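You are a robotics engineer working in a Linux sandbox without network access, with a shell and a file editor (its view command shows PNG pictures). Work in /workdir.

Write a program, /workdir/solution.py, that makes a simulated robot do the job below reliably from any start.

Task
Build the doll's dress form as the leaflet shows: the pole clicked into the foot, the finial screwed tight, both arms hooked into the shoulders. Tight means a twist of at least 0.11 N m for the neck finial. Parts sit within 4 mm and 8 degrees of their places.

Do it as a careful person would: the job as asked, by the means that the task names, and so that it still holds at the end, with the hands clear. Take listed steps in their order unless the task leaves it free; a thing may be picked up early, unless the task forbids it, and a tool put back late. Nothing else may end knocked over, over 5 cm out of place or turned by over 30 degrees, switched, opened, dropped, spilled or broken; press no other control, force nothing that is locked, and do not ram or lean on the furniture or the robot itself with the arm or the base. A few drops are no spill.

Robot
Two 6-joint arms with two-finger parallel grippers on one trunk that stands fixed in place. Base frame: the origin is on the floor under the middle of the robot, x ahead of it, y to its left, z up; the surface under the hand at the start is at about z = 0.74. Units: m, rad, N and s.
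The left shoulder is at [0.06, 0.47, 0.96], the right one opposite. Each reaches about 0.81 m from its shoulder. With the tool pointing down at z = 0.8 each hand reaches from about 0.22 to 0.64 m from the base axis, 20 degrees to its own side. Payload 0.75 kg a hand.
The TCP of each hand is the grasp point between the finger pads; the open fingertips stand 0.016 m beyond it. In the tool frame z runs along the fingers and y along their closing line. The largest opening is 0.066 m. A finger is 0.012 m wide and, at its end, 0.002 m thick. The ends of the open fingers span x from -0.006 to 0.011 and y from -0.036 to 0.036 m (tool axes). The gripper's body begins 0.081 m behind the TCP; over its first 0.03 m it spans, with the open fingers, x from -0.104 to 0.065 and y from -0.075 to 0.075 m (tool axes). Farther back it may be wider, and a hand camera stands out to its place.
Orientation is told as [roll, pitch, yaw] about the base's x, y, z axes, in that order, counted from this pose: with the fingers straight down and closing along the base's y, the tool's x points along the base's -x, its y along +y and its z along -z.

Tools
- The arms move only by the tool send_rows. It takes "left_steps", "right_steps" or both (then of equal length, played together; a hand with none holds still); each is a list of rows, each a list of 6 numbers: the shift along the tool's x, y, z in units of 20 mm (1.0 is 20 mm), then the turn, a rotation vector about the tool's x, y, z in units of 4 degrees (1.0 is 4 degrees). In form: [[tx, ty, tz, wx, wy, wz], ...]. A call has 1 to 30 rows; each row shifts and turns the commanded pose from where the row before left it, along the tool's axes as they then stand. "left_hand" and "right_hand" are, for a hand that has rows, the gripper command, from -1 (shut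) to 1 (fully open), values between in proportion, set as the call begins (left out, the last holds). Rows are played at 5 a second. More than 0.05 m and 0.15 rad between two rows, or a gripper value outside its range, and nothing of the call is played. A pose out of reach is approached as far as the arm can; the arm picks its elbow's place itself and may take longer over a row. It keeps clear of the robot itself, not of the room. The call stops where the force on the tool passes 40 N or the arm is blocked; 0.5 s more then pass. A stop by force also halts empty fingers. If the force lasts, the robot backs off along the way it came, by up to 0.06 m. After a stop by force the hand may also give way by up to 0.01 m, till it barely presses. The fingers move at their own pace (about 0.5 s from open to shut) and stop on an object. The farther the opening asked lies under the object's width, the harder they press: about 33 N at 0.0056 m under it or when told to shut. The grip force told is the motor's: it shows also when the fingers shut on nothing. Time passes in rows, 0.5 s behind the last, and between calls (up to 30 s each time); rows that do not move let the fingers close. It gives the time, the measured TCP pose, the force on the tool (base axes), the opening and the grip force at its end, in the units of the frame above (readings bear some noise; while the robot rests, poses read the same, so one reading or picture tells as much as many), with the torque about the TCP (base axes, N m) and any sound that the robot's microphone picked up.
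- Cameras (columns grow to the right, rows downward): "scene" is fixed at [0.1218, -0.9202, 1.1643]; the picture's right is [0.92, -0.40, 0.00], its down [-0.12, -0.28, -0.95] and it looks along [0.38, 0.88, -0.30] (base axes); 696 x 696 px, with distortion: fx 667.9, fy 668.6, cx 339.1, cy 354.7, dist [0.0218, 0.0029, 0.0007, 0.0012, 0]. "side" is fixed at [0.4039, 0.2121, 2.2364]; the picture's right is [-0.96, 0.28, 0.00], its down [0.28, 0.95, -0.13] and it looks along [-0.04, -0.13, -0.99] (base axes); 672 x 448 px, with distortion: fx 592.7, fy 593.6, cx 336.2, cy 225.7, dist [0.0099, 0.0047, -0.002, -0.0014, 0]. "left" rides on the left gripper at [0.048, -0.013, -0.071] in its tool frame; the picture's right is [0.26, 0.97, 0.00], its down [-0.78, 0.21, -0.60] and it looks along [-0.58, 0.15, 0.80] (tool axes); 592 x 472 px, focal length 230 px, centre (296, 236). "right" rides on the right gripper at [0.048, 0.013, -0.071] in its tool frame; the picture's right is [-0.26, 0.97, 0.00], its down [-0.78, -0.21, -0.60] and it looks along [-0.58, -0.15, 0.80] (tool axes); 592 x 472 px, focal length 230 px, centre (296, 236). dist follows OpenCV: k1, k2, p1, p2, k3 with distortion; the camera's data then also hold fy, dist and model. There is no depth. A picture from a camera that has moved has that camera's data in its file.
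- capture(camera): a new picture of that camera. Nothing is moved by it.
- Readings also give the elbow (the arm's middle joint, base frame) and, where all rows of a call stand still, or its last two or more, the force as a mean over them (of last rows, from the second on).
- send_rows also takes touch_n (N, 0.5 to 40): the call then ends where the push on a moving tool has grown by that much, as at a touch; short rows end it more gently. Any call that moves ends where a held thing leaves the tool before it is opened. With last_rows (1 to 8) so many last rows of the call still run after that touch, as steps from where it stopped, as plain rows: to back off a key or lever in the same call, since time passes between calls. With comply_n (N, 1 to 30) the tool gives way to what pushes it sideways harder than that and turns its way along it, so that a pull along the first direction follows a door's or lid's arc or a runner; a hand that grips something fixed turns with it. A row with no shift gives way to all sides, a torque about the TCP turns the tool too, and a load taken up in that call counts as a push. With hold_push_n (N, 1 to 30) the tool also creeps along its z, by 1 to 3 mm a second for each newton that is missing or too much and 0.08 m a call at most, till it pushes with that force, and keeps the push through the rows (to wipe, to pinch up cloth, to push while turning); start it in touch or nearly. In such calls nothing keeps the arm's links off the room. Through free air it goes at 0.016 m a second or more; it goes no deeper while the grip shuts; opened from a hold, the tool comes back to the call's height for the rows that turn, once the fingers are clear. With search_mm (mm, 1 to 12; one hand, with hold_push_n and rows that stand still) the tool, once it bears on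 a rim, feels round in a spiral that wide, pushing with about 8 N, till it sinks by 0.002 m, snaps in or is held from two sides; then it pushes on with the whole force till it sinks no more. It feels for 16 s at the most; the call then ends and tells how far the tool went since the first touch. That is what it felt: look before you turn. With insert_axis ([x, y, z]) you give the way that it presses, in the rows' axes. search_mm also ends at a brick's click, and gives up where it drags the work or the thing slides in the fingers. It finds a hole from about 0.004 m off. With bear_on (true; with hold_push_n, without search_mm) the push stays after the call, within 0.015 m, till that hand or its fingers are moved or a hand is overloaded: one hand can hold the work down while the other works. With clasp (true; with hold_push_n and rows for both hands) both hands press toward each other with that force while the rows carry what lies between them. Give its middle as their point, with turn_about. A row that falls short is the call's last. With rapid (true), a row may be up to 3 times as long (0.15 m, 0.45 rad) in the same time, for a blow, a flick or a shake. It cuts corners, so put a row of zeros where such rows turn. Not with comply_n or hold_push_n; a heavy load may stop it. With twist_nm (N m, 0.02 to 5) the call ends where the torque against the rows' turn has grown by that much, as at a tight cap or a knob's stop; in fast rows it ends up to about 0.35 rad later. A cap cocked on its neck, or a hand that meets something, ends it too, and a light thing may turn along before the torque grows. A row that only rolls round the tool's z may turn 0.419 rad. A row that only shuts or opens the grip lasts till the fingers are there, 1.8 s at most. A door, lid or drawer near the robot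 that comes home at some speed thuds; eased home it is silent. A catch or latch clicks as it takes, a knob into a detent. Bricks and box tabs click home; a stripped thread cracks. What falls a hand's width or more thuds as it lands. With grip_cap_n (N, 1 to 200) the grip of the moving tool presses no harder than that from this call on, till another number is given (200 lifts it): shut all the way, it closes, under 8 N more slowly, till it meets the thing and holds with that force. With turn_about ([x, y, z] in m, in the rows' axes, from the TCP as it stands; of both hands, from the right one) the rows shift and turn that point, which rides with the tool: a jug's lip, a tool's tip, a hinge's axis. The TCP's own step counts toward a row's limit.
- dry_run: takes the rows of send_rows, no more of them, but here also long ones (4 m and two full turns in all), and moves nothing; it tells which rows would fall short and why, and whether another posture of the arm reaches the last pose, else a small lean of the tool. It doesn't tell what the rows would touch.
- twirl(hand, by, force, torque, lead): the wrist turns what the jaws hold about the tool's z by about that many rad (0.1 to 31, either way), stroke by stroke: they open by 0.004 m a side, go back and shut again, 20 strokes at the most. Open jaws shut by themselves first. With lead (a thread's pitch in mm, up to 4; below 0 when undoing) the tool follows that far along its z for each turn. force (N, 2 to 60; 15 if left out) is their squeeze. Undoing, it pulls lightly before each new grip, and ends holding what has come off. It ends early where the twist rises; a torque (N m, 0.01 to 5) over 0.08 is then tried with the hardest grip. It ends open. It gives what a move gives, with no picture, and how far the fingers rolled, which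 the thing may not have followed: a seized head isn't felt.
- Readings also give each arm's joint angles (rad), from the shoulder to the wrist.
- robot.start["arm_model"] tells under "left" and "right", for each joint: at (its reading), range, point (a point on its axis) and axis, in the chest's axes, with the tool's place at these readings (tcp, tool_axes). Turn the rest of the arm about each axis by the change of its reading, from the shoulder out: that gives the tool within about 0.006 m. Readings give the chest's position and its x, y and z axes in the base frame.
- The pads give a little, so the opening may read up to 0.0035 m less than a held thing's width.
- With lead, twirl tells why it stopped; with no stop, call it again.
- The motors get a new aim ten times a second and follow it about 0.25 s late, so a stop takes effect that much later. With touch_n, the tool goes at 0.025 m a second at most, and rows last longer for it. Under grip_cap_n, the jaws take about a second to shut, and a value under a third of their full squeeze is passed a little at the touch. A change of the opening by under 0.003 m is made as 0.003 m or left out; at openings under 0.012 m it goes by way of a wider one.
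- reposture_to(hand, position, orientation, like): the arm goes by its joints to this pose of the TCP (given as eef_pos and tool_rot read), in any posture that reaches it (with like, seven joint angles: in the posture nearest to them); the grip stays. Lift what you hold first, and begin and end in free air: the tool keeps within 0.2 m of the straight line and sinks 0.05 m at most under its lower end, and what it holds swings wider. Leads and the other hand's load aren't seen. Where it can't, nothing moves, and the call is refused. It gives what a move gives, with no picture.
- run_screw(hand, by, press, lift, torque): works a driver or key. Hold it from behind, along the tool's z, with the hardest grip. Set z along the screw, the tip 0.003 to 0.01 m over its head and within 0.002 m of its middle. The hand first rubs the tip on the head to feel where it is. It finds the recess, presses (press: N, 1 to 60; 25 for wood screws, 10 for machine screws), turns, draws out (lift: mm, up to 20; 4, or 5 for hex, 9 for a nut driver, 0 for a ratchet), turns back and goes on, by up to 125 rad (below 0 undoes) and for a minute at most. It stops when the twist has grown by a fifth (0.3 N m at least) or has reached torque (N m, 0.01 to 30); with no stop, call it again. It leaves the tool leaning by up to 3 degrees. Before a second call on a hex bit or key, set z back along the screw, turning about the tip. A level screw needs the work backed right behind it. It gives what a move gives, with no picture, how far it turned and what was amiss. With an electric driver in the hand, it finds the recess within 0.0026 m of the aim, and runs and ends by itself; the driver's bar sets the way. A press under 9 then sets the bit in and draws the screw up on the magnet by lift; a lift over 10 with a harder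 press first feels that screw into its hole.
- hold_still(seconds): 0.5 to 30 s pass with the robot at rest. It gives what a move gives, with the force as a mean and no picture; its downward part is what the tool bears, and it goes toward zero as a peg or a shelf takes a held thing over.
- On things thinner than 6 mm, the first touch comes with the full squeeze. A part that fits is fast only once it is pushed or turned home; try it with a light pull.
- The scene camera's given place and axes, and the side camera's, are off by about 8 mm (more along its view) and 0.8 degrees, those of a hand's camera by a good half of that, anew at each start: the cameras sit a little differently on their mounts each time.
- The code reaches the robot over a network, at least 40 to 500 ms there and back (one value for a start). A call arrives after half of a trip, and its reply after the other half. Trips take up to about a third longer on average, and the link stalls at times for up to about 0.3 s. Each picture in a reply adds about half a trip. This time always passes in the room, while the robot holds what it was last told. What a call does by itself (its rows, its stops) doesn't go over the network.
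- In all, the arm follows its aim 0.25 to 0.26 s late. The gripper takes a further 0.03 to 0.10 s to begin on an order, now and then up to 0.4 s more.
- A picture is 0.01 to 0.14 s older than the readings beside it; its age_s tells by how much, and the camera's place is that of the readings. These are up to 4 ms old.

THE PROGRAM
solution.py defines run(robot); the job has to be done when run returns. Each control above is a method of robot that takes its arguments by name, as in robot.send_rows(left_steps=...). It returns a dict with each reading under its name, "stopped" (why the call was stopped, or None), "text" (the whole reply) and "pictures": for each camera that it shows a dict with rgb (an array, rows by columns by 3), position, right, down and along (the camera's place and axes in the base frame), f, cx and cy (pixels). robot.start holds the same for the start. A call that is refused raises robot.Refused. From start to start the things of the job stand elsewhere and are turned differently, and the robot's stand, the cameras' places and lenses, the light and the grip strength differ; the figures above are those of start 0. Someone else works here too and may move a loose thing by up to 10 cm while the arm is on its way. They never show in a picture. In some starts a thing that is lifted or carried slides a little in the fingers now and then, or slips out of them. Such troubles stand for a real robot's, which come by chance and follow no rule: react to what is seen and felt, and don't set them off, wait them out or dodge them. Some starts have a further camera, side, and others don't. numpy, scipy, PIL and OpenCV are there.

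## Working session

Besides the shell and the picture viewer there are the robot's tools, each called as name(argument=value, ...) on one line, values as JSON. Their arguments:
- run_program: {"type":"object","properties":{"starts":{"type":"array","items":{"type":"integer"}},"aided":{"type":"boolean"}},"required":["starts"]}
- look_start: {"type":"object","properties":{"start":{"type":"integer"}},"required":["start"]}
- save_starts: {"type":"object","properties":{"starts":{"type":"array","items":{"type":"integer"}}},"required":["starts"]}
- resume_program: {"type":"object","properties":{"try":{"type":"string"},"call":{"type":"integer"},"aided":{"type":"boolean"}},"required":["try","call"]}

Start 0 reads:
time_s: 0.0
left_eef_pos: [0.4137, 0.2186, 0.9767]
left_tool_rot: [0.009, 0.01, -0.002]
left_force: [0.2, -0.5, 0.9]
left_torque: [-0.06, -0.04, -0.01]
left_finger_gap: 0.0659
left_grip_force: 0.1
left_joint angles: [0.618, 0.286, 0.0, 1.468, -0.002, 1.401, 0.616]
left_elbow: [0.1759, 0.388, 1.2309]
right_eef_pos: [0.335, -0.114, 1.0379]
right_tool_rot: [-0.011, 0.007, 0.002]
right_force: [0.0, -0.6, 0.2]
right_torque: [0.03, 0.0, 0.02]
right_finger_gap: 0.0659
right_grip_force: 0.1
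right_joint angles: [0.913, 0.326, 0.0, 1.203, 0.0, 1.625, 0.911]
right_elbow: [0.153, -0.349, 1.2249]
chest position: [-0.0, 0.0, 0.96]
chest axes: [[1.0, 0.0, 0.0], [0.0, 1.0, 0.0], [0.0, 0.0, 1.0]]
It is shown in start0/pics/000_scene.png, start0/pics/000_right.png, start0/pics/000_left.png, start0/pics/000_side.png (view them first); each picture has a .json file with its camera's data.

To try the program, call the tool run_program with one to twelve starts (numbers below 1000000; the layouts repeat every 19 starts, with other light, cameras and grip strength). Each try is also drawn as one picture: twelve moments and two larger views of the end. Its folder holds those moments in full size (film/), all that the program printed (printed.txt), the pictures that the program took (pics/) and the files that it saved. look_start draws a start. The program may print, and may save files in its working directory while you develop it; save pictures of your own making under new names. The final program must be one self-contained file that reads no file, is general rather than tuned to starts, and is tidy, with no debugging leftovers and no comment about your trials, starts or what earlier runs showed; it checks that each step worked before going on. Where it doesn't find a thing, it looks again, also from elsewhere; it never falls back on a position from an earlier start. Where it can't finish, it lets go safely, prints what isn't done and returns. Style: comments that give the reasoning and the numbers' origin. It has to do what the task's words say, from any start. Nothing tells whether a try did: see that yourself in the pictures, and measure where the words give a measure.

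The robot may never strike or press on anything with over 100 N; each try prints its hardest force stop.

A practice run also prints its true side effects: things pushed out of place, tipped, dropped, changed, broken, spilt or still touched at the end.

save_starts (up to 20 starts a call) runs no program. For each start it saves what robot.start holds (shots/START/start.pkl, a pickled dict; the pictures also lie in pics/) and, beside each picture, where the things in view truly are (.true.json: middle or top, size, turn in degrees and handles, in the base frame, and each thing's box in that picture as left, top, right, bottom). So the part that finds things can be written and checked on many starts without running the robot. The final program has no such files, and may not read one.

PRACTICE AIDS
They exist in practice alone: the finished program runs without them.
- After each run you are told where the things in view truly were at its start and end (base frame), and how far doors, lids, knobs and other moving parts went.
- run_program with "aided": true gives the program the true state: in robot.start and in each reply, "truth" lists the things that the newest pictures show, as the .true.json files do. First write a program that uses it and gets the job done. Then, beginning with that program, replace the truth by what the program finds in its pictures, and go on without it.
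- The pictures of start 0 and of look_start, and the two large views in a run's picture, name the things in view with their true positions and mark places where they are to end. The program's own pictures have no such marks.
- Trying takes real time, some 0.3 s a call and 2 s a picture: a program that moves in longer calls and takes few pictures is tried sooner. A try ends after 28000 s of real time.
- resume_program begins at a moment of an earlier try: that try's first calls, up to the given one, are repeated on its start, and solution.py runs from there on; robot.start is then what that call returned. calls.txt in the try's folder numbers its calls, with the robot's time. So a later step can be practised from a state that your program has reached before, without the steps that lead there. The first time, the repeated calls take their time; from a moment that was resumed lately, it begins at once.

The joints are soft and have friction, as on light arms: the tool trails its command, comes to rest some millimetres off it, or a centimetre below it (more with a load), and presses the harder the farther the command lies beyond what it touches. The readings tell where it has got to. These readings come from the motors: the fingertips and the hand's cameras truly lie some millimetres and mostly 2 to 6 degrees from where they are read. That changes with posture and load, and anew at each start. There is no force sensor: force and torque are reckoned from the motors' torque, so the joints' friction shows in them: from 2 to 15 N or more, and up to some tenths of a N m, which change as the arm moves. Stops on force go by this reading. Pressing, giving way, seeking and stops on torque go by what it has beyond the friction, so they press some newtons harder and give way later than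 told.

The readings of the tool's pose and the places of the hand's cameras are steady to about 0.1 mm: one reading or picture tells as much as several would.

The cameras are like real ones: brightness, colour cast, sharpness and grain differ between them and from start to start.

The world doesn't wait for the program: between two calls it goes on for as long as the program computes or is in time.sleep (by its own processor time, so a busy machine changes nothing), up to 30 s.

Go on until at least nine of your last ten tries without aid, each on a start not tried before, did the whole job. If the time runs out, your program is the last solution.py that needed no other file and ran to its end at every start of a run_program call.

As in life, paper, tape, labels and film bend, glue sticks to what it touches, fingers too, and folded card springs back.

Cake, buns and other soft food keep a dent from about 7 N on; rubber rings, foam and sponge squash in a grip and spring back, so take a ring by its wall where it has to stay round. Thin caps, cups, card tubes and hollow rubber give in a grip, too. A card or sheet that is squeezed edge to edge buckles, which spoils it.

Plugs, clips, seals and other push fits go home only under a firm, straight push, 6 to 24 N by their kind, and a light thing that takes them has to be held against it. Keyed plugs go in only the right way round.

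```bash
cd /workdir; ls -laR . | head -60; for f in start0/pics/*.json; do echo $f; cat $f; echo; done; nproc; free -g; python3 -V
```

```text
.:
total 16
drwxr-xr-x  4 agent agent 4096 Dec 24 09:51 .
drwxr-xr-x 22 root  root  4096 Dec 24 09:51 ..
drwxr-xr-x  2 agent agent 4096 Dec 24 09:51 pics
drwxr-xr-x  3 agent agent 4096 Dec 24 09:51 start0

./pics:
total 8
drwxr-xr-x 2 agent agent 4096 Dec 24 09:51 .
drwxr-xr-x 4 agent agent 4096 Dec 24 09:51 ..

./start0:
total 12
drwxr-xr-x 3 agent agent 4096 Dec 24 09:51 .
drwxr-xr-x 4 agent agent 4096 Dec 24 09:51 ..
drwxr-xr-x 2 agent agent 4096 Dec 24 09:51 pics

./start0/pics:
total 1736
drwxr-xr-x 2 agent agent   4096 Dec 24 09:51 .
drwxr-xr-x 3 agent agent   4096 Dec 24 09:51 ..
-rw-r--r-- 1 agent agent    195 Jan  1  1970 000_left.json
-rw-r--r-- 1 agent agent 309161 Jan  1  1970 000_left.png
-rw-r--r-- 1 agent agent    201 Jan  1  1970 000_right.json
-rw-r--r-- 1 agent agent 381151 Jan  1  1970 000_right.png
-rw-r--r-- 1 agent agent    275 Jan  1  1970 000_scene.json
-rw-r--r-- 1 agent agent 604678 Jan  1  1970 000_scene.png
-rw-r--r-- 1 agent agent    274 Jan  1  1970 000_side.json
-rw-r--r-- 1 agent agent 447054 Jan  1  1970 000_side.png
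start0/pics/000_left.json
{"position": [0.366, 0.2058, 1.0487], "right": [-0.2558, 0.9667, 0.0114], "down": [0.7817, 0.1999, 0.5907], "along": [0.5688, 0.16, -0.8068], "f": 229.8, "cx": 296.0, "cy": 236.0, "age_s": 0.095}
start0/pics/000_right.json
{"position": [0.2868, -0.1008, 1.1099], "right": [0.2539, 0.9672, -0.0118], "down": [0.7805, -0.1976, 0.5931], "along": [0.5713, -0.1598, -0.8051], "f": 229.8, "cx": 296.0, "cy": 236.0, "age_s": 0.105}
start0/pics/000_scene.json
{"position": [0.1218, -0.9202, 1.1643], "right": [0.9178, -0.397, 0.0], "down": [-0.1193, -0.2758, -0.9538], "along": [0.3786, 0.8754, -0.3005], "f": 667.9, "cx": 339.1, "cy": 354.7, "fy": 668.6, "dist": [0.0218, 0.0029, 0.0007, 0.0012, 0], "model": "radial", "age_s": 0.093}
start0/pics/000_side.json
{"position": [0.4039, 0.2121, 2.2364], "right": [-0.96, 0.2801, 0.0], "down": [0.2777, 0.9518, -0.1304], "along": [-0.0365, -0.1252, -0.9915], "f": 592.7, "cx": 336.2, "cy": 225.7, "fy": 593.6, "dist": [0.0099, 0.0047, -0.002, -0.0014, 0], "model": "radial", "age_s": 0.092}
2
               total        used        free      shared  buff/cache   available
Mem:               3           0           3           0           0           3
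Swap:              0           0           0
Python 3.13.15
```

View /workdir/start0/pics/000_scene.png

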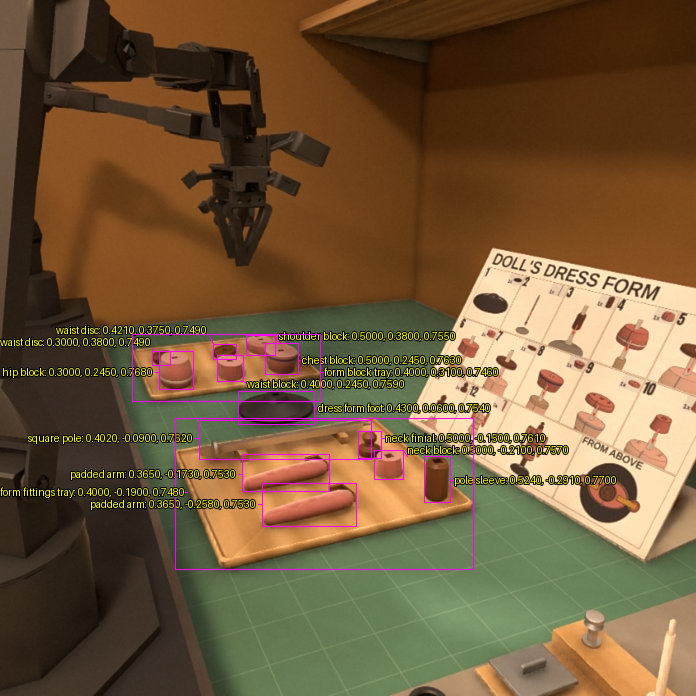

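View /workdir/start0/pics/000_right.png

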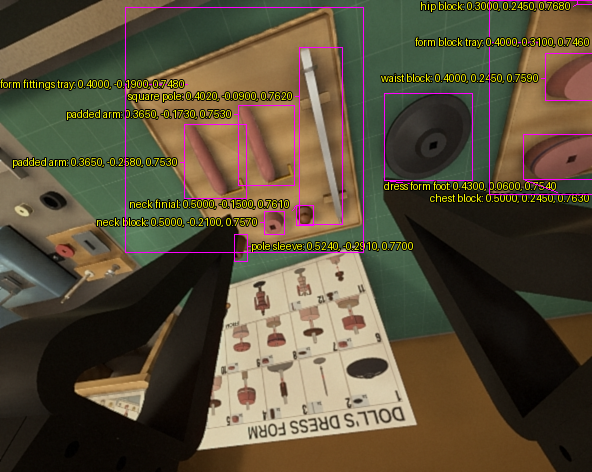

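View /workdir/start0/pics/000_left.png

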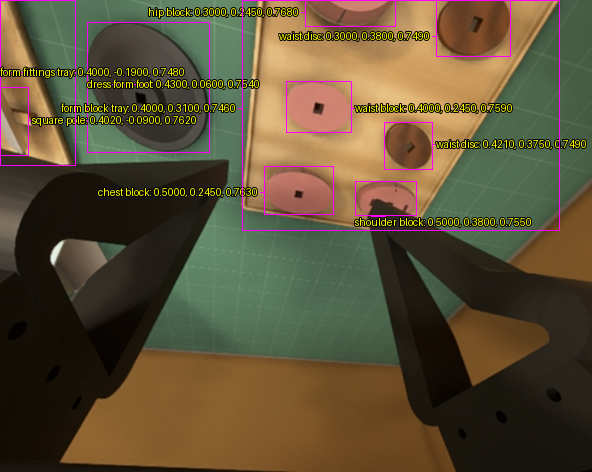

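View /workdir/start0/pics/000_side.png

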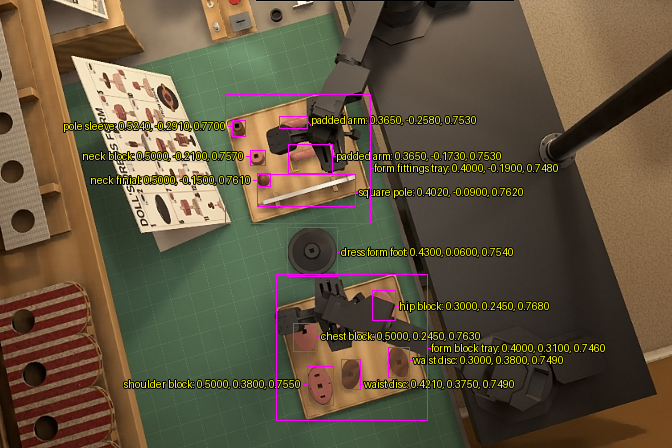

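save_starts(starts=[0,1,2,3,4,5,6,7,8,9,10,11,12,13,14,15,16,17,18])

```text
shots/0: start.pkl, pics/000_scene.true.json, pics/000_right.true.json, pics/000_left.true.json, pics/000_side.true.json
shots/1: start.pkl, pics/000_scene.true.json, pics/000_right.true.json, pics/000_left.true.json, pics/000_side.true.json
shots/2: start.pkl, pics/000_scene.true.json, pics/000_right.true.json, pics/000_left.true.json, pics/000_side.true.json
shots/3: start.pkl, pics/000_scene.true.json, pics/000_right.true.json, pics/000_left.true.json, pics/000_side.true.json
shots/4: start.pkl, pics/000_scene.true.json, pics/000_right.true.json, pics/000_left.true.json, pics/000_side.true.json
shots/5: start.pkl, pics/000_scene.true.json, pics/000_right.true.json, pics/000_left.true.json, pics/000_side.true.json
shots/6: start.pkl, pics/000_scene.true.json, pics/000_right.true.json, pics/000_left.true.json, pics/000_side.true.json
shots/7: start.pkl, pics/000_scene.true.json, pics/000_right.true.json, pics/000_left.true.json, pics/000_side.true.json
shots/8: start.pkl, pics/000_scene.true.json, pics/000_right.true.json, pics/000_left.true.json, pics/000_side.true.json
shots/9: start.pkl, pics/000_scene.true.json, pics/000_right.true.json, pics/000_left.true.json, pics/000_side.true.json
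shots/10: start.pkl, pics/000_scene.true.json, pics/000_right.true.json, pics/000_left.true.json, pics/000_side.true.json
shots/11: start.pkl, pics/000_scene.true.json, pics/000_right.true.json, pics/000_left.true.json, pics/000_side.true.json
shots/12: start.pkl, pics/000_scene.true.json, pics/000_right.true.json, pics/000_left.true.json, pics/000_side.true.json
shots/13: start.pkl, pics/000_scene.true.json, pics/000_right.true.json, pics/000_left.true.json, pics/000_side.true.json
shots/14: start.pkl, pics/000_scene.true.json, pics/000_right.true.json, pics/000_left.true.json, pics/000_side.true.json
shots/15: start.pkl, pics/000_scene.true.json, pics/000_right.true.json, pics/000_left.true.json, pics/000_side.true.json
shots/16: start.pkl, pics/000_scene.true.json, pics/000_right.true.json, pics/000_left.true.json, pics/000_side.true.json
shots/17: start.pkl, pics/000_scene.true.json, pics/000_right.true.json, pics/000_left.true.json, pics/000_side.true.json
shots/18: start.pkl, pics/000_scene.true.json, pics/000_right.true.json, pics/000_left.true.json, pics/000_side.true.json
```

```bash
cd /workdir; ls -la shots/0 shots/0/pics; cat shots/0/pics/000_side.true.json; echo; python3 -c "
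import pickle
d=pickle.load(open('shots/0/start.pkl','rb'))
for k,v in d.items():
    if k=='pictures':
        for c,p in v.items(): print(c,{a:(b.shape if a=='rgb' else b) for a,b in p.items()})
    else: print(k,':',v)
"; pip list 2>/dev/null
```

```text
shots/0:
total 3956
drwxr-xr-x  3 agent agent    4096 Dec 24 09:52 .
drwxr-xr-x 21 agent agent    4096 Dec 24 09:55 ..
drwxr-xr-x  2 agent agent    4096 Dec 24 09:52 pics
-rw-r--r--  1 agent agent 4038176 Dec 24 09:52 start.pkl

shots/0/pics:
total 1740
drwxr-xr-x 2 agent agent   4096 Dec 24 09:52 .
drwxr-xr-x 3 agent agent   4096 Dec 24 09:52 ..
-rw-r--r-- 1 agent agent    195 Jan  1  1970 000_left.json
-rw-r--r-- 1 agent agent 307954 Jan  1  1970 000_left.png
-rw-r--r-- 1 agent agent   2438 Jan  1  1970 000_left.true.json
-rw-r--r-- 1 agent agent    201 Jan  1  1970 000_right.json
-rw-r--r-- 1 agent agent 373878 Jan  1  1970 000_right.png
-rw-r--r-- 1 agent agent   2505 Jan  1  1970 000_right.true.json
-rw-r--r-- 1 agent agent    275 Jan  1  1970 000_scene.json
-rw-r--r-- 1 agent agent 614256 Jan  1  1970 000_scene.png
-rw-r--r-- 1 agent agent   2603 Jan  1  1970 000_scene.true.json
-rw-r--r-- 1 agent agent    274 Jan  1  1970 000_side.json
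-rw-r--r-- 1 agent agent 436459 Jan  1  1970 000_side.png
-rw-r--r-- 1 agent agent   2573 Jan  1  1970 000_side.true.json
{"time_s": 0.0, "things": [{"name": "dress form foot", "centre": [0.43, 0.06, 0.754], "size": [0.124, 0.124, 0.028], "yaw": -90.0, "tilt": 0, "foot_top_z": [0.74, 0.768], "box": [287, 227, 337, 276]}, {"name": "pole sleeve", "centre": [0.524, -0.291, 0.77], "size": [0.029, 0.029, 0.05], "yaw": 80.0, "tilt": 0, "foot_top_z": [0.745, 0.795], "box": [232, 120, 245, 136]}, {"name": "hip block", "centre": [0.3, 0.245, 0.768], "size": [0.092, 0.058, 0.046], "yaw": -90.0, "tilt": 0, "foot_top_z": [0.745, 0.791], "box": [372, 290, 395, 320]}, {"name": "waist disc", "centre": [0.3, 0.38, 0.749], "size": [0.073, 0.046, 0.009], "yaw": -90.0, "tilt": 0, "foot_top_z": [0.745, 0.754], "box": [388, 347, 409, 377]}, {"name": "waist block", "centre": [0.4, 0.245, 0.759], "size": [0.072, 0.045, 0.028], "yaw": -90.0, "tilt": 0, "foot_top_z": [0.745, 0.773]}, {"name": "waist disc", "centre": [0.421, 0.375, 0.749], "size": [0.073, 0.046, 0.009], "yaw": -115.0, "tilt": 0, "foot_top_z": [0.745, 0.754], "box": [341, 359, 360, 389]}, {"name": "chest block", "centre": [0.5, 0.245, 0.763], "size": [0.092, 0.058, 0.036], "yaw": -90.0, "tilt": 0, "foot_top_z": [0.745, 0.781], "box": [293, 323, 317, 351]}, {"name": "shoulder block", "centre": [0.5, 0.38, 0.755], "size": [0.093, 0.059, 0.02], "yaw": -90.0, "tilt": 0, "foot_top_z": [0.745, 0.765], "box": [307, 366, 333, 405]}, {"name": "neck block", "centre": [0.5, -0.21, 0.757], "size": [0.038, 0.038, 0.024], "yaw": -90.0, "tilt": 0, "foot_top_z": [0.745, 0.769], "box": [250, 150, 265, 165]}, {"name": "padded arm", "centre": [0.365, -0.173, 0.753], "size": [0.05, 0.024, 0.115], "yaw": -90.0, "tilt": 88, "foot_top_z": [0.735, 0.771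], "box": [288, 144, 332, 173]}, {"name": "padded arm", "centre": [0.365, -0.258, 0.753], "size": [0.05, 0.024, 0.115], "yaw": -90.0, "tilt": 88, "foot_top_z": [0.735, 0.771], "box": [279, 116, 307, 128]}, {"name": "square pole", "centre": [0.402, -0.09, 0.762], "size": [0.024, 0.024, 0.258], "yaw": -90.0, "tilt": 90, "foot_top_z": [0.75, 0.774], "box": [257, 174, 355, 206]}, {"name": "neck finial", "centre": [0.5, -0.15, 0.761], "size": [0.032, 0.032, 0.032], "yaw": -90.0, "tilt": 0, "foot_top_z": [0.745, 0.777], "box": [257, 173, 270, 186]}, {"name": "form block tray", "centre": [0.4, 0.31, 0.746], "size": [0.28, 0.31, 0.012], "yaw": -90.0, "tilt": 0, "foot_top_z": [0.74, 0.752], "box": [276, 274, 427, 420]}, {"name": "form fittings tray", "centre": [0.4, -0.19, 0.748], "size": [0.28, 0.31, 0.017], "yaw": -90.0, "tilt": 0, "foot_top_z": [0.74, 0.757], "box": [225, 94, 370, 223]}]}
stopped : None
text : time_s: 0.0
left_eef_pos: [0.4137, 0.2186, 0.9767]
left_tool_rot: [0.009, 0.01, -0.002]
left_force: [0.2, -0.5, 0.9]
left_torque: [-0.06, -0.04, -0.01]
left_finger_gap: 0.0659
left_grip_force: 0.1
left_joint angles: [0.618, 0.286, 0.0, 1.468, -0.002, 1.401, 0.616]
left_elbow: [0.1759, 0.388, 1.2309]
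right_eef_pos: [0.335, -0.114, 1.0379]
right_tool_rot: [-0.011, 0.007, 0.002]
right_force: [0.0, -0.6, 0.2]
right_torque: [0.03, 0.0, 0.02]
right_finger_gap: 0.0659
right_grip_force: 0.1
right_joint angles: [0.913, 0.326, 0.0, 1.203, 0.0, 1.625, 0.911]
right_elbow: [0.153, -0.349, 1.2249]
chest position: [-0.0, 0.0, 0.96]
chest axes: [[1.0, 0.0, 0.0], [0.0, 1.0, 0.0], [0.0, 0.0, 1.0]]
time_s : 0.0
left_eef_pos : [0.4137, 0.2186, 0.9767]
left_tool_rot : [0.009, 0.01, -0.002]
left_force : [0.2, -0.5, 0.9]
left_torque : [-0.06, -0.04, -0.01]
left_finger_gap : 0.0659
left_grip_force : 0.1
left_joint angles : [0.618, 0.286, 0.0, 1.468, -0.002, 1.401, 0.616]
left_elbow : [0.1759, 0.388, 1.2309]
right_eef_pos : [0.335, -0.114, 1.0379]
right_tool_rot : [-0.011, 0.007, 0.002]
right_force : [0.0, -0.6, 0.2]
right_torque : [0.03, 0.0, 0.02]
right_finger_gap : 0.0659
right_grip_force : 0.1
right_joint angles : [0.913, 0.326, 0.0, 1.203, 0.0, 1.625, 0.911]
right_elbow : [0.153, -0.349, 1.2249]
chest position : [-0.0, 0.0, 0.96]
chest axes : [[1.0, 0.0, 0.0], [0.0, 1.0, 0.0], [0.0, 0.0, 1.0]]
scene {'position': array([ 0.1218, -0.9202,  1.1643]), 'right': array([ 0.9178, -0.397 ,  0.    ]), 'down': array([-0.1193, -0.2758, -0.9538]), 'along': array([ 0.3786,  0.8754, -0.3005]), 'f': 667.9, 'cx': 339.1, 'cy': 354.7, 'fy': 668.6, 'dist': array([0.0218, 0.0029, 0.0007, 0.0012, 0.    ]), 'model': 'radial', 'age_s': 0.093, 'rgb': (696, 696, 3)}
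right {'position': array([ 0.2868, -0.1008,  1.1099]), 'right': array([ 0.2539,  0.9672, -0.0118]), 'down': array([ 0.7805, -0.1976,  0.5931]), 'along': array([ 0.5713, -0.1598, -0.8051]), 'f': 229.8, 'cx': 296.0, 'cy': 236.0, 'age_s': 0.105, 'rgb': (472, 592, 3)}
left {'position': array([0.366 , 0.2058, 1.0487]), 'right': array([-0.2558,  0.9667,  0.0114]), 'down': array([0.7817, 0.1999, 0.5907]), 'along': array([ 0.5688,  0.16  , -0.8068]), 'f': 229.8, 'cx': 296.0, 'cy': 236.0, 'age_s': 0.095, 'rgb': (472, 592, 3)}
side {'position': array([0.4039, 0.2121, 2.2364]), 'right': array([-0.96  ,  0.2801,  0.    ]), 'down': array([ 0.2777,  0.9518, -0.1304]), 'along': array([-0.0365, -0.1252, -0.9915]), 'f': 592.7, 'cx': 336.2, 'cy': 225.7, 'fy': 593.6, 'dist': array([ 0.0099,  0.0047, -0.002 , -0.0014,  0.    ]), 'model': 'radial', 'age_s': 0.092, 'rgb': (448, 672, 3)}
arm_model : {'left': {'at': [0.61802, 0.28588, 0.0, 1.46765, -0.00087, 1.4022, 0.61628], 'range': [[-3.05433, 3.05433], [-1.81514, 1.22173], [0.0, 0.0], [0.03491, 3.10669], [-3.05433, 3.05433], [-1.8326, 2.19911], [-3.05433, 3.05433]], 'point': [[0.06, 0.47, -0.048], [0.06, 0.47, 0.0], [0.06, 0.47, 0.0], [0.1755, 0.3879, 0.271], [0.3358, 0.2739, 0.2347], [0.416, 0.217, 0.2165], [0.4148, 0.2179, 0.1118]], 'axis': [[0.0, 0.0, -1.0], [0.5794, 0.8151, 0.0], [0.0, 0.0, 0.0], [0.5794, 0.8151, 0.0], [-0.8015, 0.5697, 0.1818], [0.5795, 0.815, 0.0009], [0.011, -0.0089, 0.9999]], 'slides': [False, False, False, False, False, False, False], 'tcp': [0.4138, 0.2187, 0.0168], 'tool_axes': [[-0.9999, 0.001, 0.0102], [0.0011, 1.0, 0.0089], [-0.0102, 0.0089, -0.9999]]}, 'right': {'at': [0.91298, 0.32655, 0.0, 1.20253, 0.00017, 1.6256, 0.91124], 'range': [[-3.05433, 3.05433], [-1.81514, 1.22173], [0.0, 0.0], [0.03491, 3.10669],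 [-3.05433, 3.05433], [-1.8326, 2.19911], [-3.05433, 3.05433]], 'point': [[0.06, -0.47, -0.0481], [0.06, -0.47, 0.0], [0.06, -0.47, 0.0], [0.1533, -0.3492, 0.265], [0.2755, -0.1911, 0.2734], [0.3365, -0.112, 0.2776], [0.3357, -0.1131, 0.1728]], 'axis': [[0.0, 0.0, 1.0], [-0.7914, 0.6113, 0.0], [0.0, 0.0, 0.0], [-0.7914, 0.6113, 0.0], [0.6108, 0.7907, 0.0418], [-0.7914, 0.6113, 0.0002], [-0.0081, -0.0102, -0.9999]], 'slides': [False, False, False, False, False, False, False], 'tcp': [0.335, -0.114, 0.0778], 'tool_axes': [[-1.0, -0.0011, 0.0074], [-0.0011, 0.9999, -0.0102], [-0.0074, -0.0102, -0.9999]]}}
```

View /workdir/shots/0/pics/000_scene.png

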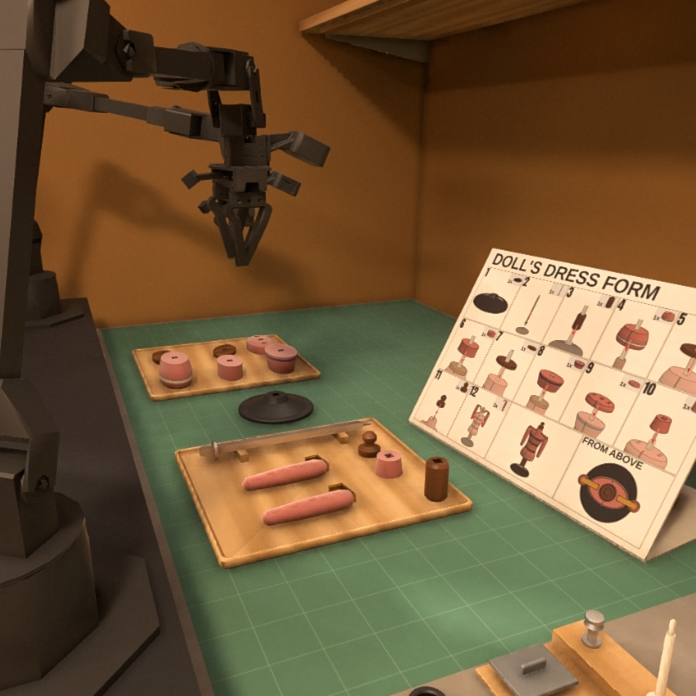

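```bash
cd /workdir; mkdir -p dev; cat > dev/truths.py <<'E'
import json,glob,pickle
for s in range(19):
    T={}
    for c in ['scene','side','left','right']:
        try: d=json.load(open(f'shots/{s}/pics/000_{c}.true.json'))
        except: continue
        for t in d['things']:
            T[(t['name'],tuple(t['centre']))]=t
    d=pickle.load(open(f'shots/{s}/start.pkl','rb'))
    print('=====',s,list(d['pictures']),d['left_eef_pos'],d['right_eef_pos'],d['chest position'], d['arm_model']['left']['point'][1], 'scene',d['pictures']['scene']['position'],d['pictures']['scene']['rgb'].shape, d['pictures']['left']['rgb'].shape, d['pictures']['left']['f'])
    for (n,c),t in sorted(T.items()):
        print('  ',n.ljust(20),c,t['size'],t['yaw'],t['tilt'],t['foot_top_z'],{k:v for k,v in t.items() if k not in('name','centre','size','yaw','tilt','foot_top_z','box')})
E
python3 dev/truths.py | head -150
```

```text
===== 0 ['scene', 'right', 'left', 'side'] [0.4137, 0.2186, 0.9767] [0.335, -0.114, 1.0379] [-0.0, 0.0, 0.96] [0.06, 0.47, 0.0] scene [ 0.1218 -0.9202  1.1643] (696, 696, 3) (472, 592, 3) 229.8
   chest block          (0.5, 0.245, 0.763) [0.092, 0.058, 0.036] -90.0 0 [0.745, 0.781] {}
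   dress form foot      (0.43, 0.06, 0.754) [0.124, 0.124, 0.028] -90.0 0 [0.74, 0.768] {}
   form block tray      (0.4, 0.31, 0.746) [0.28, 0.31, 0.012] -90.0 0 [0.74, 0.752] {}
   form fittings tray   (0.4, -0.19, 0.748) [0.28, 0.31, 0.017] -90.0 0 [0.74, 0.757] {}
   hip block            (0.3, 0.245, 0.768) [0.092, 0.058, 0.046] -90.0 0 [0.745, 0.791] {}
   neck block           (0.5, -0.21, 0.757) [0.038, 0.038, 0.024] -90.0 0 [0.745, 0.769] {}
   neck finial          (0.5, -0.15, 0.761) [0.032, 0.032, 0.032] -90.0 0 [0.745, 0.777] {}
   padded arm           (0.365, -0.258, 0.753) [0.05, 0.024, 0.115] -90.0 88 [0.735, 0.771] {}
   padded arm           (0.365, -0.173, 0.753) [0.05, 0.024, 0.115] -90.0 88 [0.735, 0.771] {}
   pole sleeve          (0.524, -0.291, 0.77) [0.029, 0.029, 0.05] 80.0 0 [0.745, 0.795] {}
   shoulder block       (0.5, 0.38, 0.755) [0.093, 0.059, 0.02] -90.0 0 [0.745, 0.765] {}
   square pole          (0.402, -0.09, 0.762) [0.024, 0.024, 0.258] -90.0 90 [0.75, 0.774] {}
   waist block          (0.4, 0.245, 0.759) [0.072, 0.045, 0.028] -90.0 0 [0.745, 0.773] {}
   waist disc           (0.3, 0.38, 0.749) [0.073, 0.046, 0.009] -90.0 0 [0.745, 0.754] {}
   waist disc           (0.421, 0.375, 0.749) [0.073, 0.046, 0.009] -115.0 0 [0.745, 0.754] {}
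===== 1 ['scene', 'right', 'left', 'side'] [0.3247, 0.1413, 1.0157] [0.3194, -0.1537, 1.0449] [-0.0, -0.0001, 0.9601] [0.06, 0.47, 0.0] scene [ 0.2729 -0.9255  1.0899] (696, 696, 3) (472, 592, 3) 229.8
   chest block          (0.5, 0.195, 0.763) [0.092, 0.058, 0.036] -90.0 0 [0.745, 0.781] {}
   dress form foot      (0.43, 0.01, 0.754) [0.124, 0.124, 0.028] -90.0 0 [0.74, 0.768] {}
   form block tray      (0.4, 0.26, 0.746) [0.28, 0.31, 0.012] -90.0 0 [0.74, 0.752] {}
   form fittings tray   (0.4, -0.24, 0.748) [0.28, 0.31, 0.017] -90.0 0 [0.74, 0.757] {}
   hip block            (0.3, 0.195, 0.768) [0.092, 0.058, 0.046] -90.0 0 [0.745, 0.791] {}
   neck block           (0.493, -0.279, 0.757) [0.038, 0.038, 0.024] 42.0 0 [0.745, 0.769] {}
   neck finial          (0.5, -0.2, 0.761) [0.032, 0.032, 0.032] -90.0 0 [0.745, 0.777] {}
   padded arm           (0.365, -0.308, 0.753) [0.05, 0.024, 0.115] -90.0 88 [0.735, 0.771] {}
   padded arm           (0.365, -0.223, 0.753) [0.05, 0.024, 0.115] -90.0 88 [0.735, 0.771] {}
   pole sleeve          (0.582, -0.277, 0.765) [0.029, 0.029, 0.05] -15.0 0 [0.74, 0.79] {}
   shoulder block       (0.498, 0.309, 0.755) [0.093, 0.059, 0.02] 28.0 0 [0.745, 0.765] {}
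   square pole          (0.402, -0.14, 0.762) [0.024, 0.024, 0.258] -90.0 90 [0.75, 0.774] {}
   waist block          (0.4, 0.195, 0.759) [0.072, 0.045, 0.028] -90.0 0 [0.745, 0.773] {}
   waist disc           (0.341, 0.337, 0.749) [0.073, 0.046, 0.009] 38.0 0 [0.745, 0.754] {}
   waist disc           (0.404, 0.433, 0.744) [0.073, 0.046, 0.009] -176.0 0 [0.74, 0.749] {}
===== 2 ['scene', 'right', 'left', 'side'] [0.3314, 0.1256, 1.0494] [0.2706, -0.1054, 1.0676] [0.0001, 0.0001, 0.9598] [0.06, 0.47, 0.0] scene [ 0.0805 -0.8461  1.2289] (696, 696, 3) (472, 592, 3) 229.8
   chest block          (0.55, 0.195, 0.763) [0.092, 0.058, 0.036] -90.0 0 [0.745, 0.781] {}
   dress form foot      (0.48, 0.01, 0.754) [0.124, 0.124, 0.028] -90.0 0 [0.74, 0.768] {}
   form block tray      (0.45, 0.26, 0.746) [0.28, 0.31, 0.012] -90.0 0 [0.74, 0.752] {}
   form fittings tray   (0.45, -0.24, 0.748) [0.28, 0.31, 0.017] -90.0 0 [0.74, 0.757] {}
   hip block            (0.35, 0.195, 0.768) [0.092, 0.058, 0.046] -90.0 0 [0.745, 0.791] {}
   neck block           (0.643, -0.331, 0.752) [0.038, 0.038, 0.024] -19.0 0 [0.74, 0.764] {}
   neck finial          (0.55, -0.2, 0.761) [0.032, 0.032, 0.032] -90.0 0 [0.745, 0.777] {}
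   padded arm           (0.415, -0.308, 0.753) [0.05, 0.024, 0.115] -90.0 88 [0.735, 0.771] {}
   padded arm           (0.415, -0.223, 0.753) [0.05, 0.024, 0.115] -90.0 88 [0.735, 0.771] {}
   pole sleeve          (0.631, -0.392, 0.765) [0.029, 0.029, 0.05] 12.0 0 [0.74, 0.79] {}
   shoulder block       (0.55, 0.33, 0.755) [0.093, 0.059, 0.02] -90.0 0 [0.745, 0.765] {}
   square pole          (0.452, -0.14, 0.762) [0.024, 0.024, 0.258] -90.0 90 [0.75, 0.774] {}
   waist block          (0.45, 0.195, 0.759) [0.072, 0.045, 0.028] -90.0 0 [0.745, 0.773] {}
   waist disc           (0.36, 0.336, 0.749) [0.073, 0.046, 0.009] 158.0 0 [0.745, 0.754] {}
   waist disc           (0.461, 0.327, 0.749) [0.073, 0.046, 0.009] 59.0 0 [0.745, 0.754] {}
===== 3 ['scene', 'right', 'left', 'side'] [0.36, 0.2127, 1.0017] [0.3404, -0.0958, 0.9889] [0.0, -0.0, 0.96] [0.06, 0.47, 0.0] scene [ 0.1383 -0.9497  1.1091] (696, 696, 3) (472, 592, 3) 229.8
   chest block          (0.498, 0.219, 0.763) [0.092, 0.058, 0.036] -89.0 0 [0.745, 0.781] {}
   dress form foot      (0.43, 0.01, 0.754) [0.124, 0.124, 0.028] -90.0 0 [0.74, 0.768] {}
   form block tray      (0.397, 0.282, 0.746) [0.28, 0.31, 0.012] -89.0 0 [0.74, 0.752] {}
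   form fittings tray   (0.4, -0.24, 0.748) [0.28, 0.31, 0.017] -90.0 0 [0.74, 0.757] {}
   hip block            (0.298, 0.216, 0.768) [0.092, 0.058, 0.046] -89.0 0 [0.745, 0.791] {}
   leaflet              (0.693, -0.299, 0.873) [0.42, 0.193, 0.265] -90.0 0 [0.74, 1.005] {}
   neck block           (0.514, -0.423, 0.752) [0.038, 0.038, 0.024] -122.0 0 [0.74, 0.764] {}
   neck finial          (0.5, -0.2, 0.761) [0.032, 0.032, 0.032] -90.0 0 [0.745, 0.777] {}
   padded arm           (0.365, -0.308, 0.753) [0.05, 0.024, 0.115] -90.0 88 [0.735, 0.771] {}
   padded arm           (0.365, -0.223, 0.753) [0.05, 0.024, 0.115] -90.0 88 [0.735, 0.771] {}
   pole sleeve          (0.494, -0.347, 0.77) [0.029, 0.029, 0.05] -105.0 0 [0.745, 0.795] {}
   shoulder block       (0.496, 0.354, 0.755) [0.093, 0.059, 0.02] -89.0 0 [0.745, 0.765] {}
   square pole          (0.402, -0.14, 0.762) [0.024, 0.024, 0.258] -90.0 90 [0.75, 0.774] {}
   waist block          (0.398, 0.217, 0.759) [0.072, 0.045, 0.028] -89.0 0 [0.745, 0.773] {}
   waist disc           (0.299, 0.328, 0.749) [0.073, 0.046, 0.009] 89.0 0 [0.745, 0.754] {}
   waist disc           (0.401, 0.377, 0.749) [0.073, 0.046, 0.009] 136.0 0 [0.745, 0.754] {}
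===== 4 ['scene', 'right', 'left', 'side'] [0.371, 0.193, 1.017] [0.2781, -0.0813, 1.0556] [-0.0, 0.0, 0.9602] [0.06, 0.47, 0.0] scene [-0.0055 -1.2673  1.1719] (696, 696, 3) (472, 592, 3) 229.8
   chest block          (0.5, 0.195, 0.763) [0.092, 0.058, 0.036] -90.0 0 [0.745, 0.781] {}
   dress form foot      (0.43, 0.01, 0.754) [0.124, 0.124, 0.028] -90.0 0 [0.74, 0.768] {}
   form block tray      (0.4, 0.26, 0.746) [0.28, 0.31, 0.012] -90.0 0 [0.74, 0.752] {}
   form fittings tray   (0.4, -0.24, 0.748) [0.28, 0.31, 0.017] -90.0 0 [0.74, 0.757] {}
   hip block            (0.3, 0.195, 0.768) [0.092, 0.058, 0.046] -90.0 0 [0.745, 0.791] {}
   neck block           (0.5, -0.26, 0.757) [0.038, 0.038, 0.024] -90.0 0 [0.745, 0.769] {}
   neck finial          (0.5, -0.2, 0.761) [0.032, 0.032, 0.032] -90.0 0 [0.745, 0.777] {}
   padded arm           (0.365, -0.308, 0.753) [0.05, 0.024, 0.115] -90.0 88 [0.735, 0.771] {}
   padded arm           (0.365, -0.223, 0.753) [0.05, 0.024, 0.115] -90.0 88 [0.735, 0.771] {}
   pole sleeve          (0.599, -0.242, 0.765) [0.029, 0.029, 0.05] -10.0 0 [0.74, 0.79] {}
   shoulder block       (0.5, 0.33, 0.755) [0.093, 0.059, 0.02] -90.0 0 [0.745, 0.765] {}
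   square pole          (0.402, -0.14, 0.762) [0.024, 0.024, 0.258] -90.0 90 [0.75, 0.774] {}
   waist block          (0.4, 0.195, 0.759) [0.072, 0.045, 0.028] -90.0 0 [0.745, 0.773] {}
   waist disc           (0.316, 0.346, 0.749) [0.073, 0.046, 0.009] 73.0 0 [0.745, 0.754] {}
   waist disc           (0.428, 0.346, 0.749) [0.073, 0.046, 0.009] 100.0 0 [0.745, 0.754] {}
===== 5 ['scene', 'right', 'left', 'side'] [0.3798, 0.1765, 0.9853] [0.267, -0.1128, 1.0815] [0.0, 0.0001, 0.9601] [0.06, 0.47, 0.0] scene [ 0.1769 -0.9214  1.2666] (696, 696, 3) (472, 592, 3) 229.8
   chest block          (0.5, 0.195, 0.763) [0.092, 0.058, 0.036] -90.0 0 [0.745, 0.781] {}
   dress form foot      (0.43, 0.01, 0.754) [0.124, 0.124, 0.028] -90.0 0 [0.74, 0.768] {}
   form block tray      (0.4, 0.26, 0.746) [0.28, 0.31, 0.012] -90.0 0 [0.74, 0.752] {}
   form fittings tray   (0.4, -0.24, 0.748) [0.28, 0.31, 0.017] -90.0 0 [0.74, 0.757] {}
   hip block            (0.3, 0.195, 0.768) [0.092, 0.058, 0.046] -90.0 0 [0.745, 0.791] {}
   neck block           (0.519, -0.464, 0.752) [0.038, 0.038, 0.024] 46.0 0 [0.74, 0.764] {}
   neck finial          (0.5, -0.2, 0.761) [0.032, 0.032, 0.032] -90.0 0 [0.745, 0.777] {}
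   padded arm           (0.365, -0.308, 0.753) [0.05, 0.024, 0.115] -90.0 88 [0.735, 0.771] {}
   padded arm           (0.365, -0.223, 0.753) [0.05, 0.024, 0.115] -90.0 88 [0.735, 0.771] {}
   pole sleeve          (0.583, -0.356, 0.765) [0.029, 0.029, 0.05] -13.0 0 [0.74, 0.79] {}
   shoulder block       (0.5, 0.33, 0.755) [0.093, 0.059, 0.02] -90.0 0 [0.745, 0.765] {}
   square pole          (0.402, -0.14, 0.762) [0.024, 0.024, 0.258] -90.0 90 [0.75, 0.774] {}
   waist block          (0.4, 0.195, 0.759) [0.072, 0.045, 0.028] -90.0 0 [0.745, 0.773] {}
   waist disc           (0.326, 0.327, 0.749) [0.073, 0.046, 0.009] -145.0 0 [0.745, 0.754] {}
   waist disc           (0.335, 0.425, 0.744) [0.073, 0.046, 0.009] -166.0 0 [0.74, 0.749] {}
===== 6 ['scene', 'right', 'left', 'side'] [0.374, 0.187, 1.0231] [0.3402, -0.0972, 1.0353] [0.0001, 0.0001, 0.9601] [0.06, 0.47, 0.0] scene [ 0.1128 -0.8828  1.1702] (696, 696, 3) (472, 592, 3) 229.8
   chest block          (0.5, 0.195, 0.763) [0.092, 0.058, 0.036] -90.0 0 [0.745, 0.781] {}
   dress form foot      (0.43, 0.01, 0.754) [0.124, 0.124, 0.028] -90.0 0 [0.74, 0.768] {}
   form block tray      (0.4, 0.26, 0.746) [0.28, 0.31, 0.012] -90.0 0 [0.74, 0.752] {}
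   form fittings tray   (0.384, -0.242, 0.748) [0.28, 0.31, 0.017] -90.0 0 [0.74, 0.757] {}
   hip block            (0.3, 0.195, 0.768) [0.092, 0.058, 0.046] -90.0 0 [0.745, 0.791] {}
   neck block           (0.485, -0.262, 0.757) [0.038, 0.038, 0.024] -90.0 0 [0.745, 0.769] {}
   neck finial          (0.484, -0.202, 0.761) [0.032, 0.032, 0.032] -90.0 0 [0.745, 0.777] {}
   padded arm           (0.35, -0.31, 0.753) [0.05, 0.024, 0.115] -90.0 88 [0.735, 0.771] {}
   padded arm           (0.35, -0.225, 0.753) [0.05, 0.024, 0.115] -90.0 88 [0.735, 0.771] {}
   pole sleeve          (0.492, -0.362, 0.77) [0.029, 0.029, 0.05] 101.0 0 [0.745, 0.795] {}
   shoulder block       (0.5, 0.33, 0.755) [0.093, 0.059, 0.02] -90.0 0 [0.745, 0.765] {}
   square pole          (0.386, -0.142, 0.762) [0.024, 0.024, 0.258] -90.0 90 [0.75, 0.774] {}
   waist block          (0.4, 0.195, 0.759) [0.072, 0.045, 0.028] -90.0 0 [0.745, 0.773] {}
   waist disc           (0.282, 0.312, 0.749) [0.073, 0.046, 0.009] -81.0 0 [0.745, 0.754] {}
   waist disc           (0.375, 0.362, 0.749) [0.073, 0.046, 0.009] -170.0 0 [0.745, 0.754] {}
===== 7 ['scene', 'right', 'left', 'side'] [0.3889, 0.2306, 0.9782] [0.3802, -0.174, 0.9819] [-0.0, 0.0002, 0.9601] [0.06, 0.47, 0.0] scene [ 0.0169 -1.2296  1.2783] (696, 696, 3) (472, 592, 3) 229.8
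   chest block          (0.45, 0.195, 0.763) [0.092, 0.058, 0.036] -90.0 0 [0.745, 0.781] {}
   dress form foot      (0.38, 0.01, 0.754) [0.124, 0.124, 0.028] -90.0 0 [0.74, 0.768] {}
   form block tray      (0.35, 0.26, 0.746) [0.28, 0.31, 0.012] -90.0 0 [0.74, 0.752] {}
   form fittings tray   (0.35, -0.24, 0.748) [0.28, 0.31, 0.017] -90.0 0 [0.74, 0.757] {}
   hip block            (0.25, 0.195, 0.768) [0.092, 0.058, 0.046] -90.0 0 [0.745, 0.791] {}
   leaflet              (0.68, -0.23, 0.873) [0.42, 0.193, 0.265] -86.0 0 [0.74, 1.005] {}
   neck block           (0.526, -0.328, 0.752) [0.038, 0.038, 0.024] -140.0 0 [0.74, 0.764] {}
   neck finial          (0.45, -0.2, 0.761) [0.032, 0.032, 0.032] -90.0 0 [0.745, 0.777] {}
   padded arm           (0.315, -0.307, 0.753) [0.05, 0.024, 0.115] -90.0 88 [0.735, 0.771] {}
   padded arm           (0.315, -0.222, 0.753) [0.05, 0.024, 0.115] -90.0 88 [0.735, 0.771] {}
   pole sleeve          (0.494, -0.438, 0.765) [0.029, 0.029, 0.05] -107.0 0 [0.74, 0.79] {}
   shoulder block       (0.45, 0.33, 0.755) [0.093, 0.059, 0.02] -90.0 0 [0.745, 0.765] {}
   square pole          (0.352, -0.14, 0.762) [0.024, 0.024, 0.258] -90.0 90 [0.75, 0.774] {}
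   waist block          (0.35, 0.195, 0.759) [0.072, 0.045, 0.028] -90.0 0 [0.745, 0.773] {}
   waist disc           (0.268, 0.369, 0.749) [0.073, 0.046, 0.009] 3.0 0 [0.745, 0.754] {}
   waist disc           (0.324, 0.293, 0.749) [0.073, 0.046, 0.009] -4.0 0 [0.745, 0.754] {}
===== 8 ['scene', 'right', 'left', 'side'] [0.4683, 0.3187, 0.9924] [0.3451, -0.0788, 1.0142] [0.0002, -0.0001, 0.9601] [0.06, 0.47, 0.0] scene [ 0.8625 -1.0604  1.211 ] (696, 696, 3) (472, 592, 3) 229.8
   chest block          (0.5, 0.295, 0.763) [0.092, 0.058, 0.036] -90.0 0 [0.745, 0.781] {}
   dress form foot      (0.43, 0.11, 0.754) [0.124, 0.124, 0.028] -90.0 0 [0.74, 0.768] {}
   form block tray      (0.4, 0.36, 0.746) [0.28, 0.31, 0.012] -90.0 0 [0.74, 0.752] {}
   form fittings tray   (0.4, -0.14, 0.748) [0.28, 0.31, 0.017] -90.0 0 [0.74, 0.757] {}
   hip block            (0.3, 0.295, 0.768) [0.092, 0.058, 0.046] -90.0 0 [0.745, 0.791] {}
   leaflet              (0.725, -0.167, 0.873) [0.42, 0.193, 0.265] -92.0 0 [0.74, 1.005] {}
   neck block           (0.583, -0.254, 0.752) [0.038, 0.038, 0.024] 164.0 0 [0.74, 0.764] {}
   neck finial          (0.5, -0.1, 0.761) [0.032, 0.032, 0.032] -90.0 0 [0.745, 0.777] {}
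   padded arm           (0.365, -0.208, 0.753) [0.05, 0.024, 0.115] -90.0 88 [0.735, 0.771] {}
   padded arm           (0.365, -0.123, 0.753) [0.05, 0.024, 0.115] -90.0 88 [0.735, 0.771] {}
   pole sleeve          (0.515, -0.174, 0.77) [0.029, 0.029, 0.05] -154.0 0 [0.745, 0.795] {}
   shoulder block       (0.5, 0.43, 0.755) [0.093, 0.059, 0.02] -90.0 0 [0.745, 0.765] {}
   square pole          (0.402, -0.04, 0.762) [0.024, 0.024, 0.258] -90.0 90 [0.75, 0.774] {}
   waist block          (0.4, 0.295, 0.759) [0.072, 0.045, 0.028] -90.0 0 [0.745, 0.773] {}
   waist disc           (0.3, 0.43, 0.749) [0.073, 0.046, 0.009] -90.0 0 [0.745, 0.754] {}
   waist disc           (0.346, 0.533, 0.744) [0.073, 0.046, 0.009] -171.0 0 [0.74, 0.749] {}
===== 9 ['scene', 'right', 'left', 'side'] [0.3256, 0.14, 1.0316] [0.3309, -0.1261, 1.023] [-0.0002, -0.0, 0.96] [0.06, 0.47, 0.0] scene [ 0.1058 -0.8573  1.2273] (696, 696, 3) (472, 592, 3) 229.8
   chest block          (0.55, 0.195, 0.763) [0.092, 0.058, 0.036] -90.0 0 [0.745, 0.781] {}
   dress form foot      (0.48, 0.01, 0.754) [0.124, 0.124, 0.028] -90.0 0 [0.74, 0.768] {}Traceback (most recent call last):
  File "/workdir/dev/truths.py", line 12, in <module>
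    print('  ',n.ljust(20),c,t['size'],t['yaw'],t['tilt'],t['foot_top_z'],{k:v for k,v in t.items() if k not in('name','centre','size','yaw','tilt','foot_top_z','box')})
    ~~~~~^^^^^^^^^^^^^^^^^^^^^^^^^^^^^^^^^^^^^^^^^^^^^^^^^^^^^^^^^^^^^^^^^^^^^^^^^^^^^^^^^^^^^^^^^^^^^^^^^^^^^^^^^^^^^^^^^^^^^^^^^^^^^^^^^^^^^^^^^^^^^^^^^^^^^^^^^^^^^^^^
BrokenPipeError: [Errno 32] Broken pipe
```

```bash
cd /workdir; cat > dev/mont.py <<'E'
import cv2,sys,numpy as np
def mont(files,out,cols=3,w=None):
    ims=[cv2.imread(f) if isinstance(f,str) else f for f in files]
    if w: ims=[cv2.resize(i,(w,int(i.shape[0]*w/i.shape[1])),interpolation=cv2.INTER_AREA if w<i.shape[1] else cv2.INTER_CUBIC) for i in ims]
    H=max(i.shape[0] for i in ims);W=max(i.shape[1] for i in ims)
    rows=(len(ims)+cols-1)//cols
    M=np.zeros((rows*H,cols*W,3),np.uint8)
    for k,i in enumerate(ims):
        M[k//cols*H:k//cols*H+i.shape[0],k%cols*W:k%cols*W+i.shape[1]]=i
    cv2.imwrite(out,M)
if __name__=='__main__':
    mont(sys.argv[4:],sys.argv[1],int(sys.argv[2]),int(sys.argv[3]) or None)
E
python3 dev/mont.py pics/m_scene1.png 3 600 $(for s in 1 2 3 4 5 6 7 8 9; do echo shots/$s/pics/000_scene.png; done)
python3 dev/mont.py pics/m_scene2.png 3 600 $(for s in 10 11 12 13 14 15 16 17 18; do echo shots/$s/pics/000_scene.png; done)
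```

```text
(no output)
```

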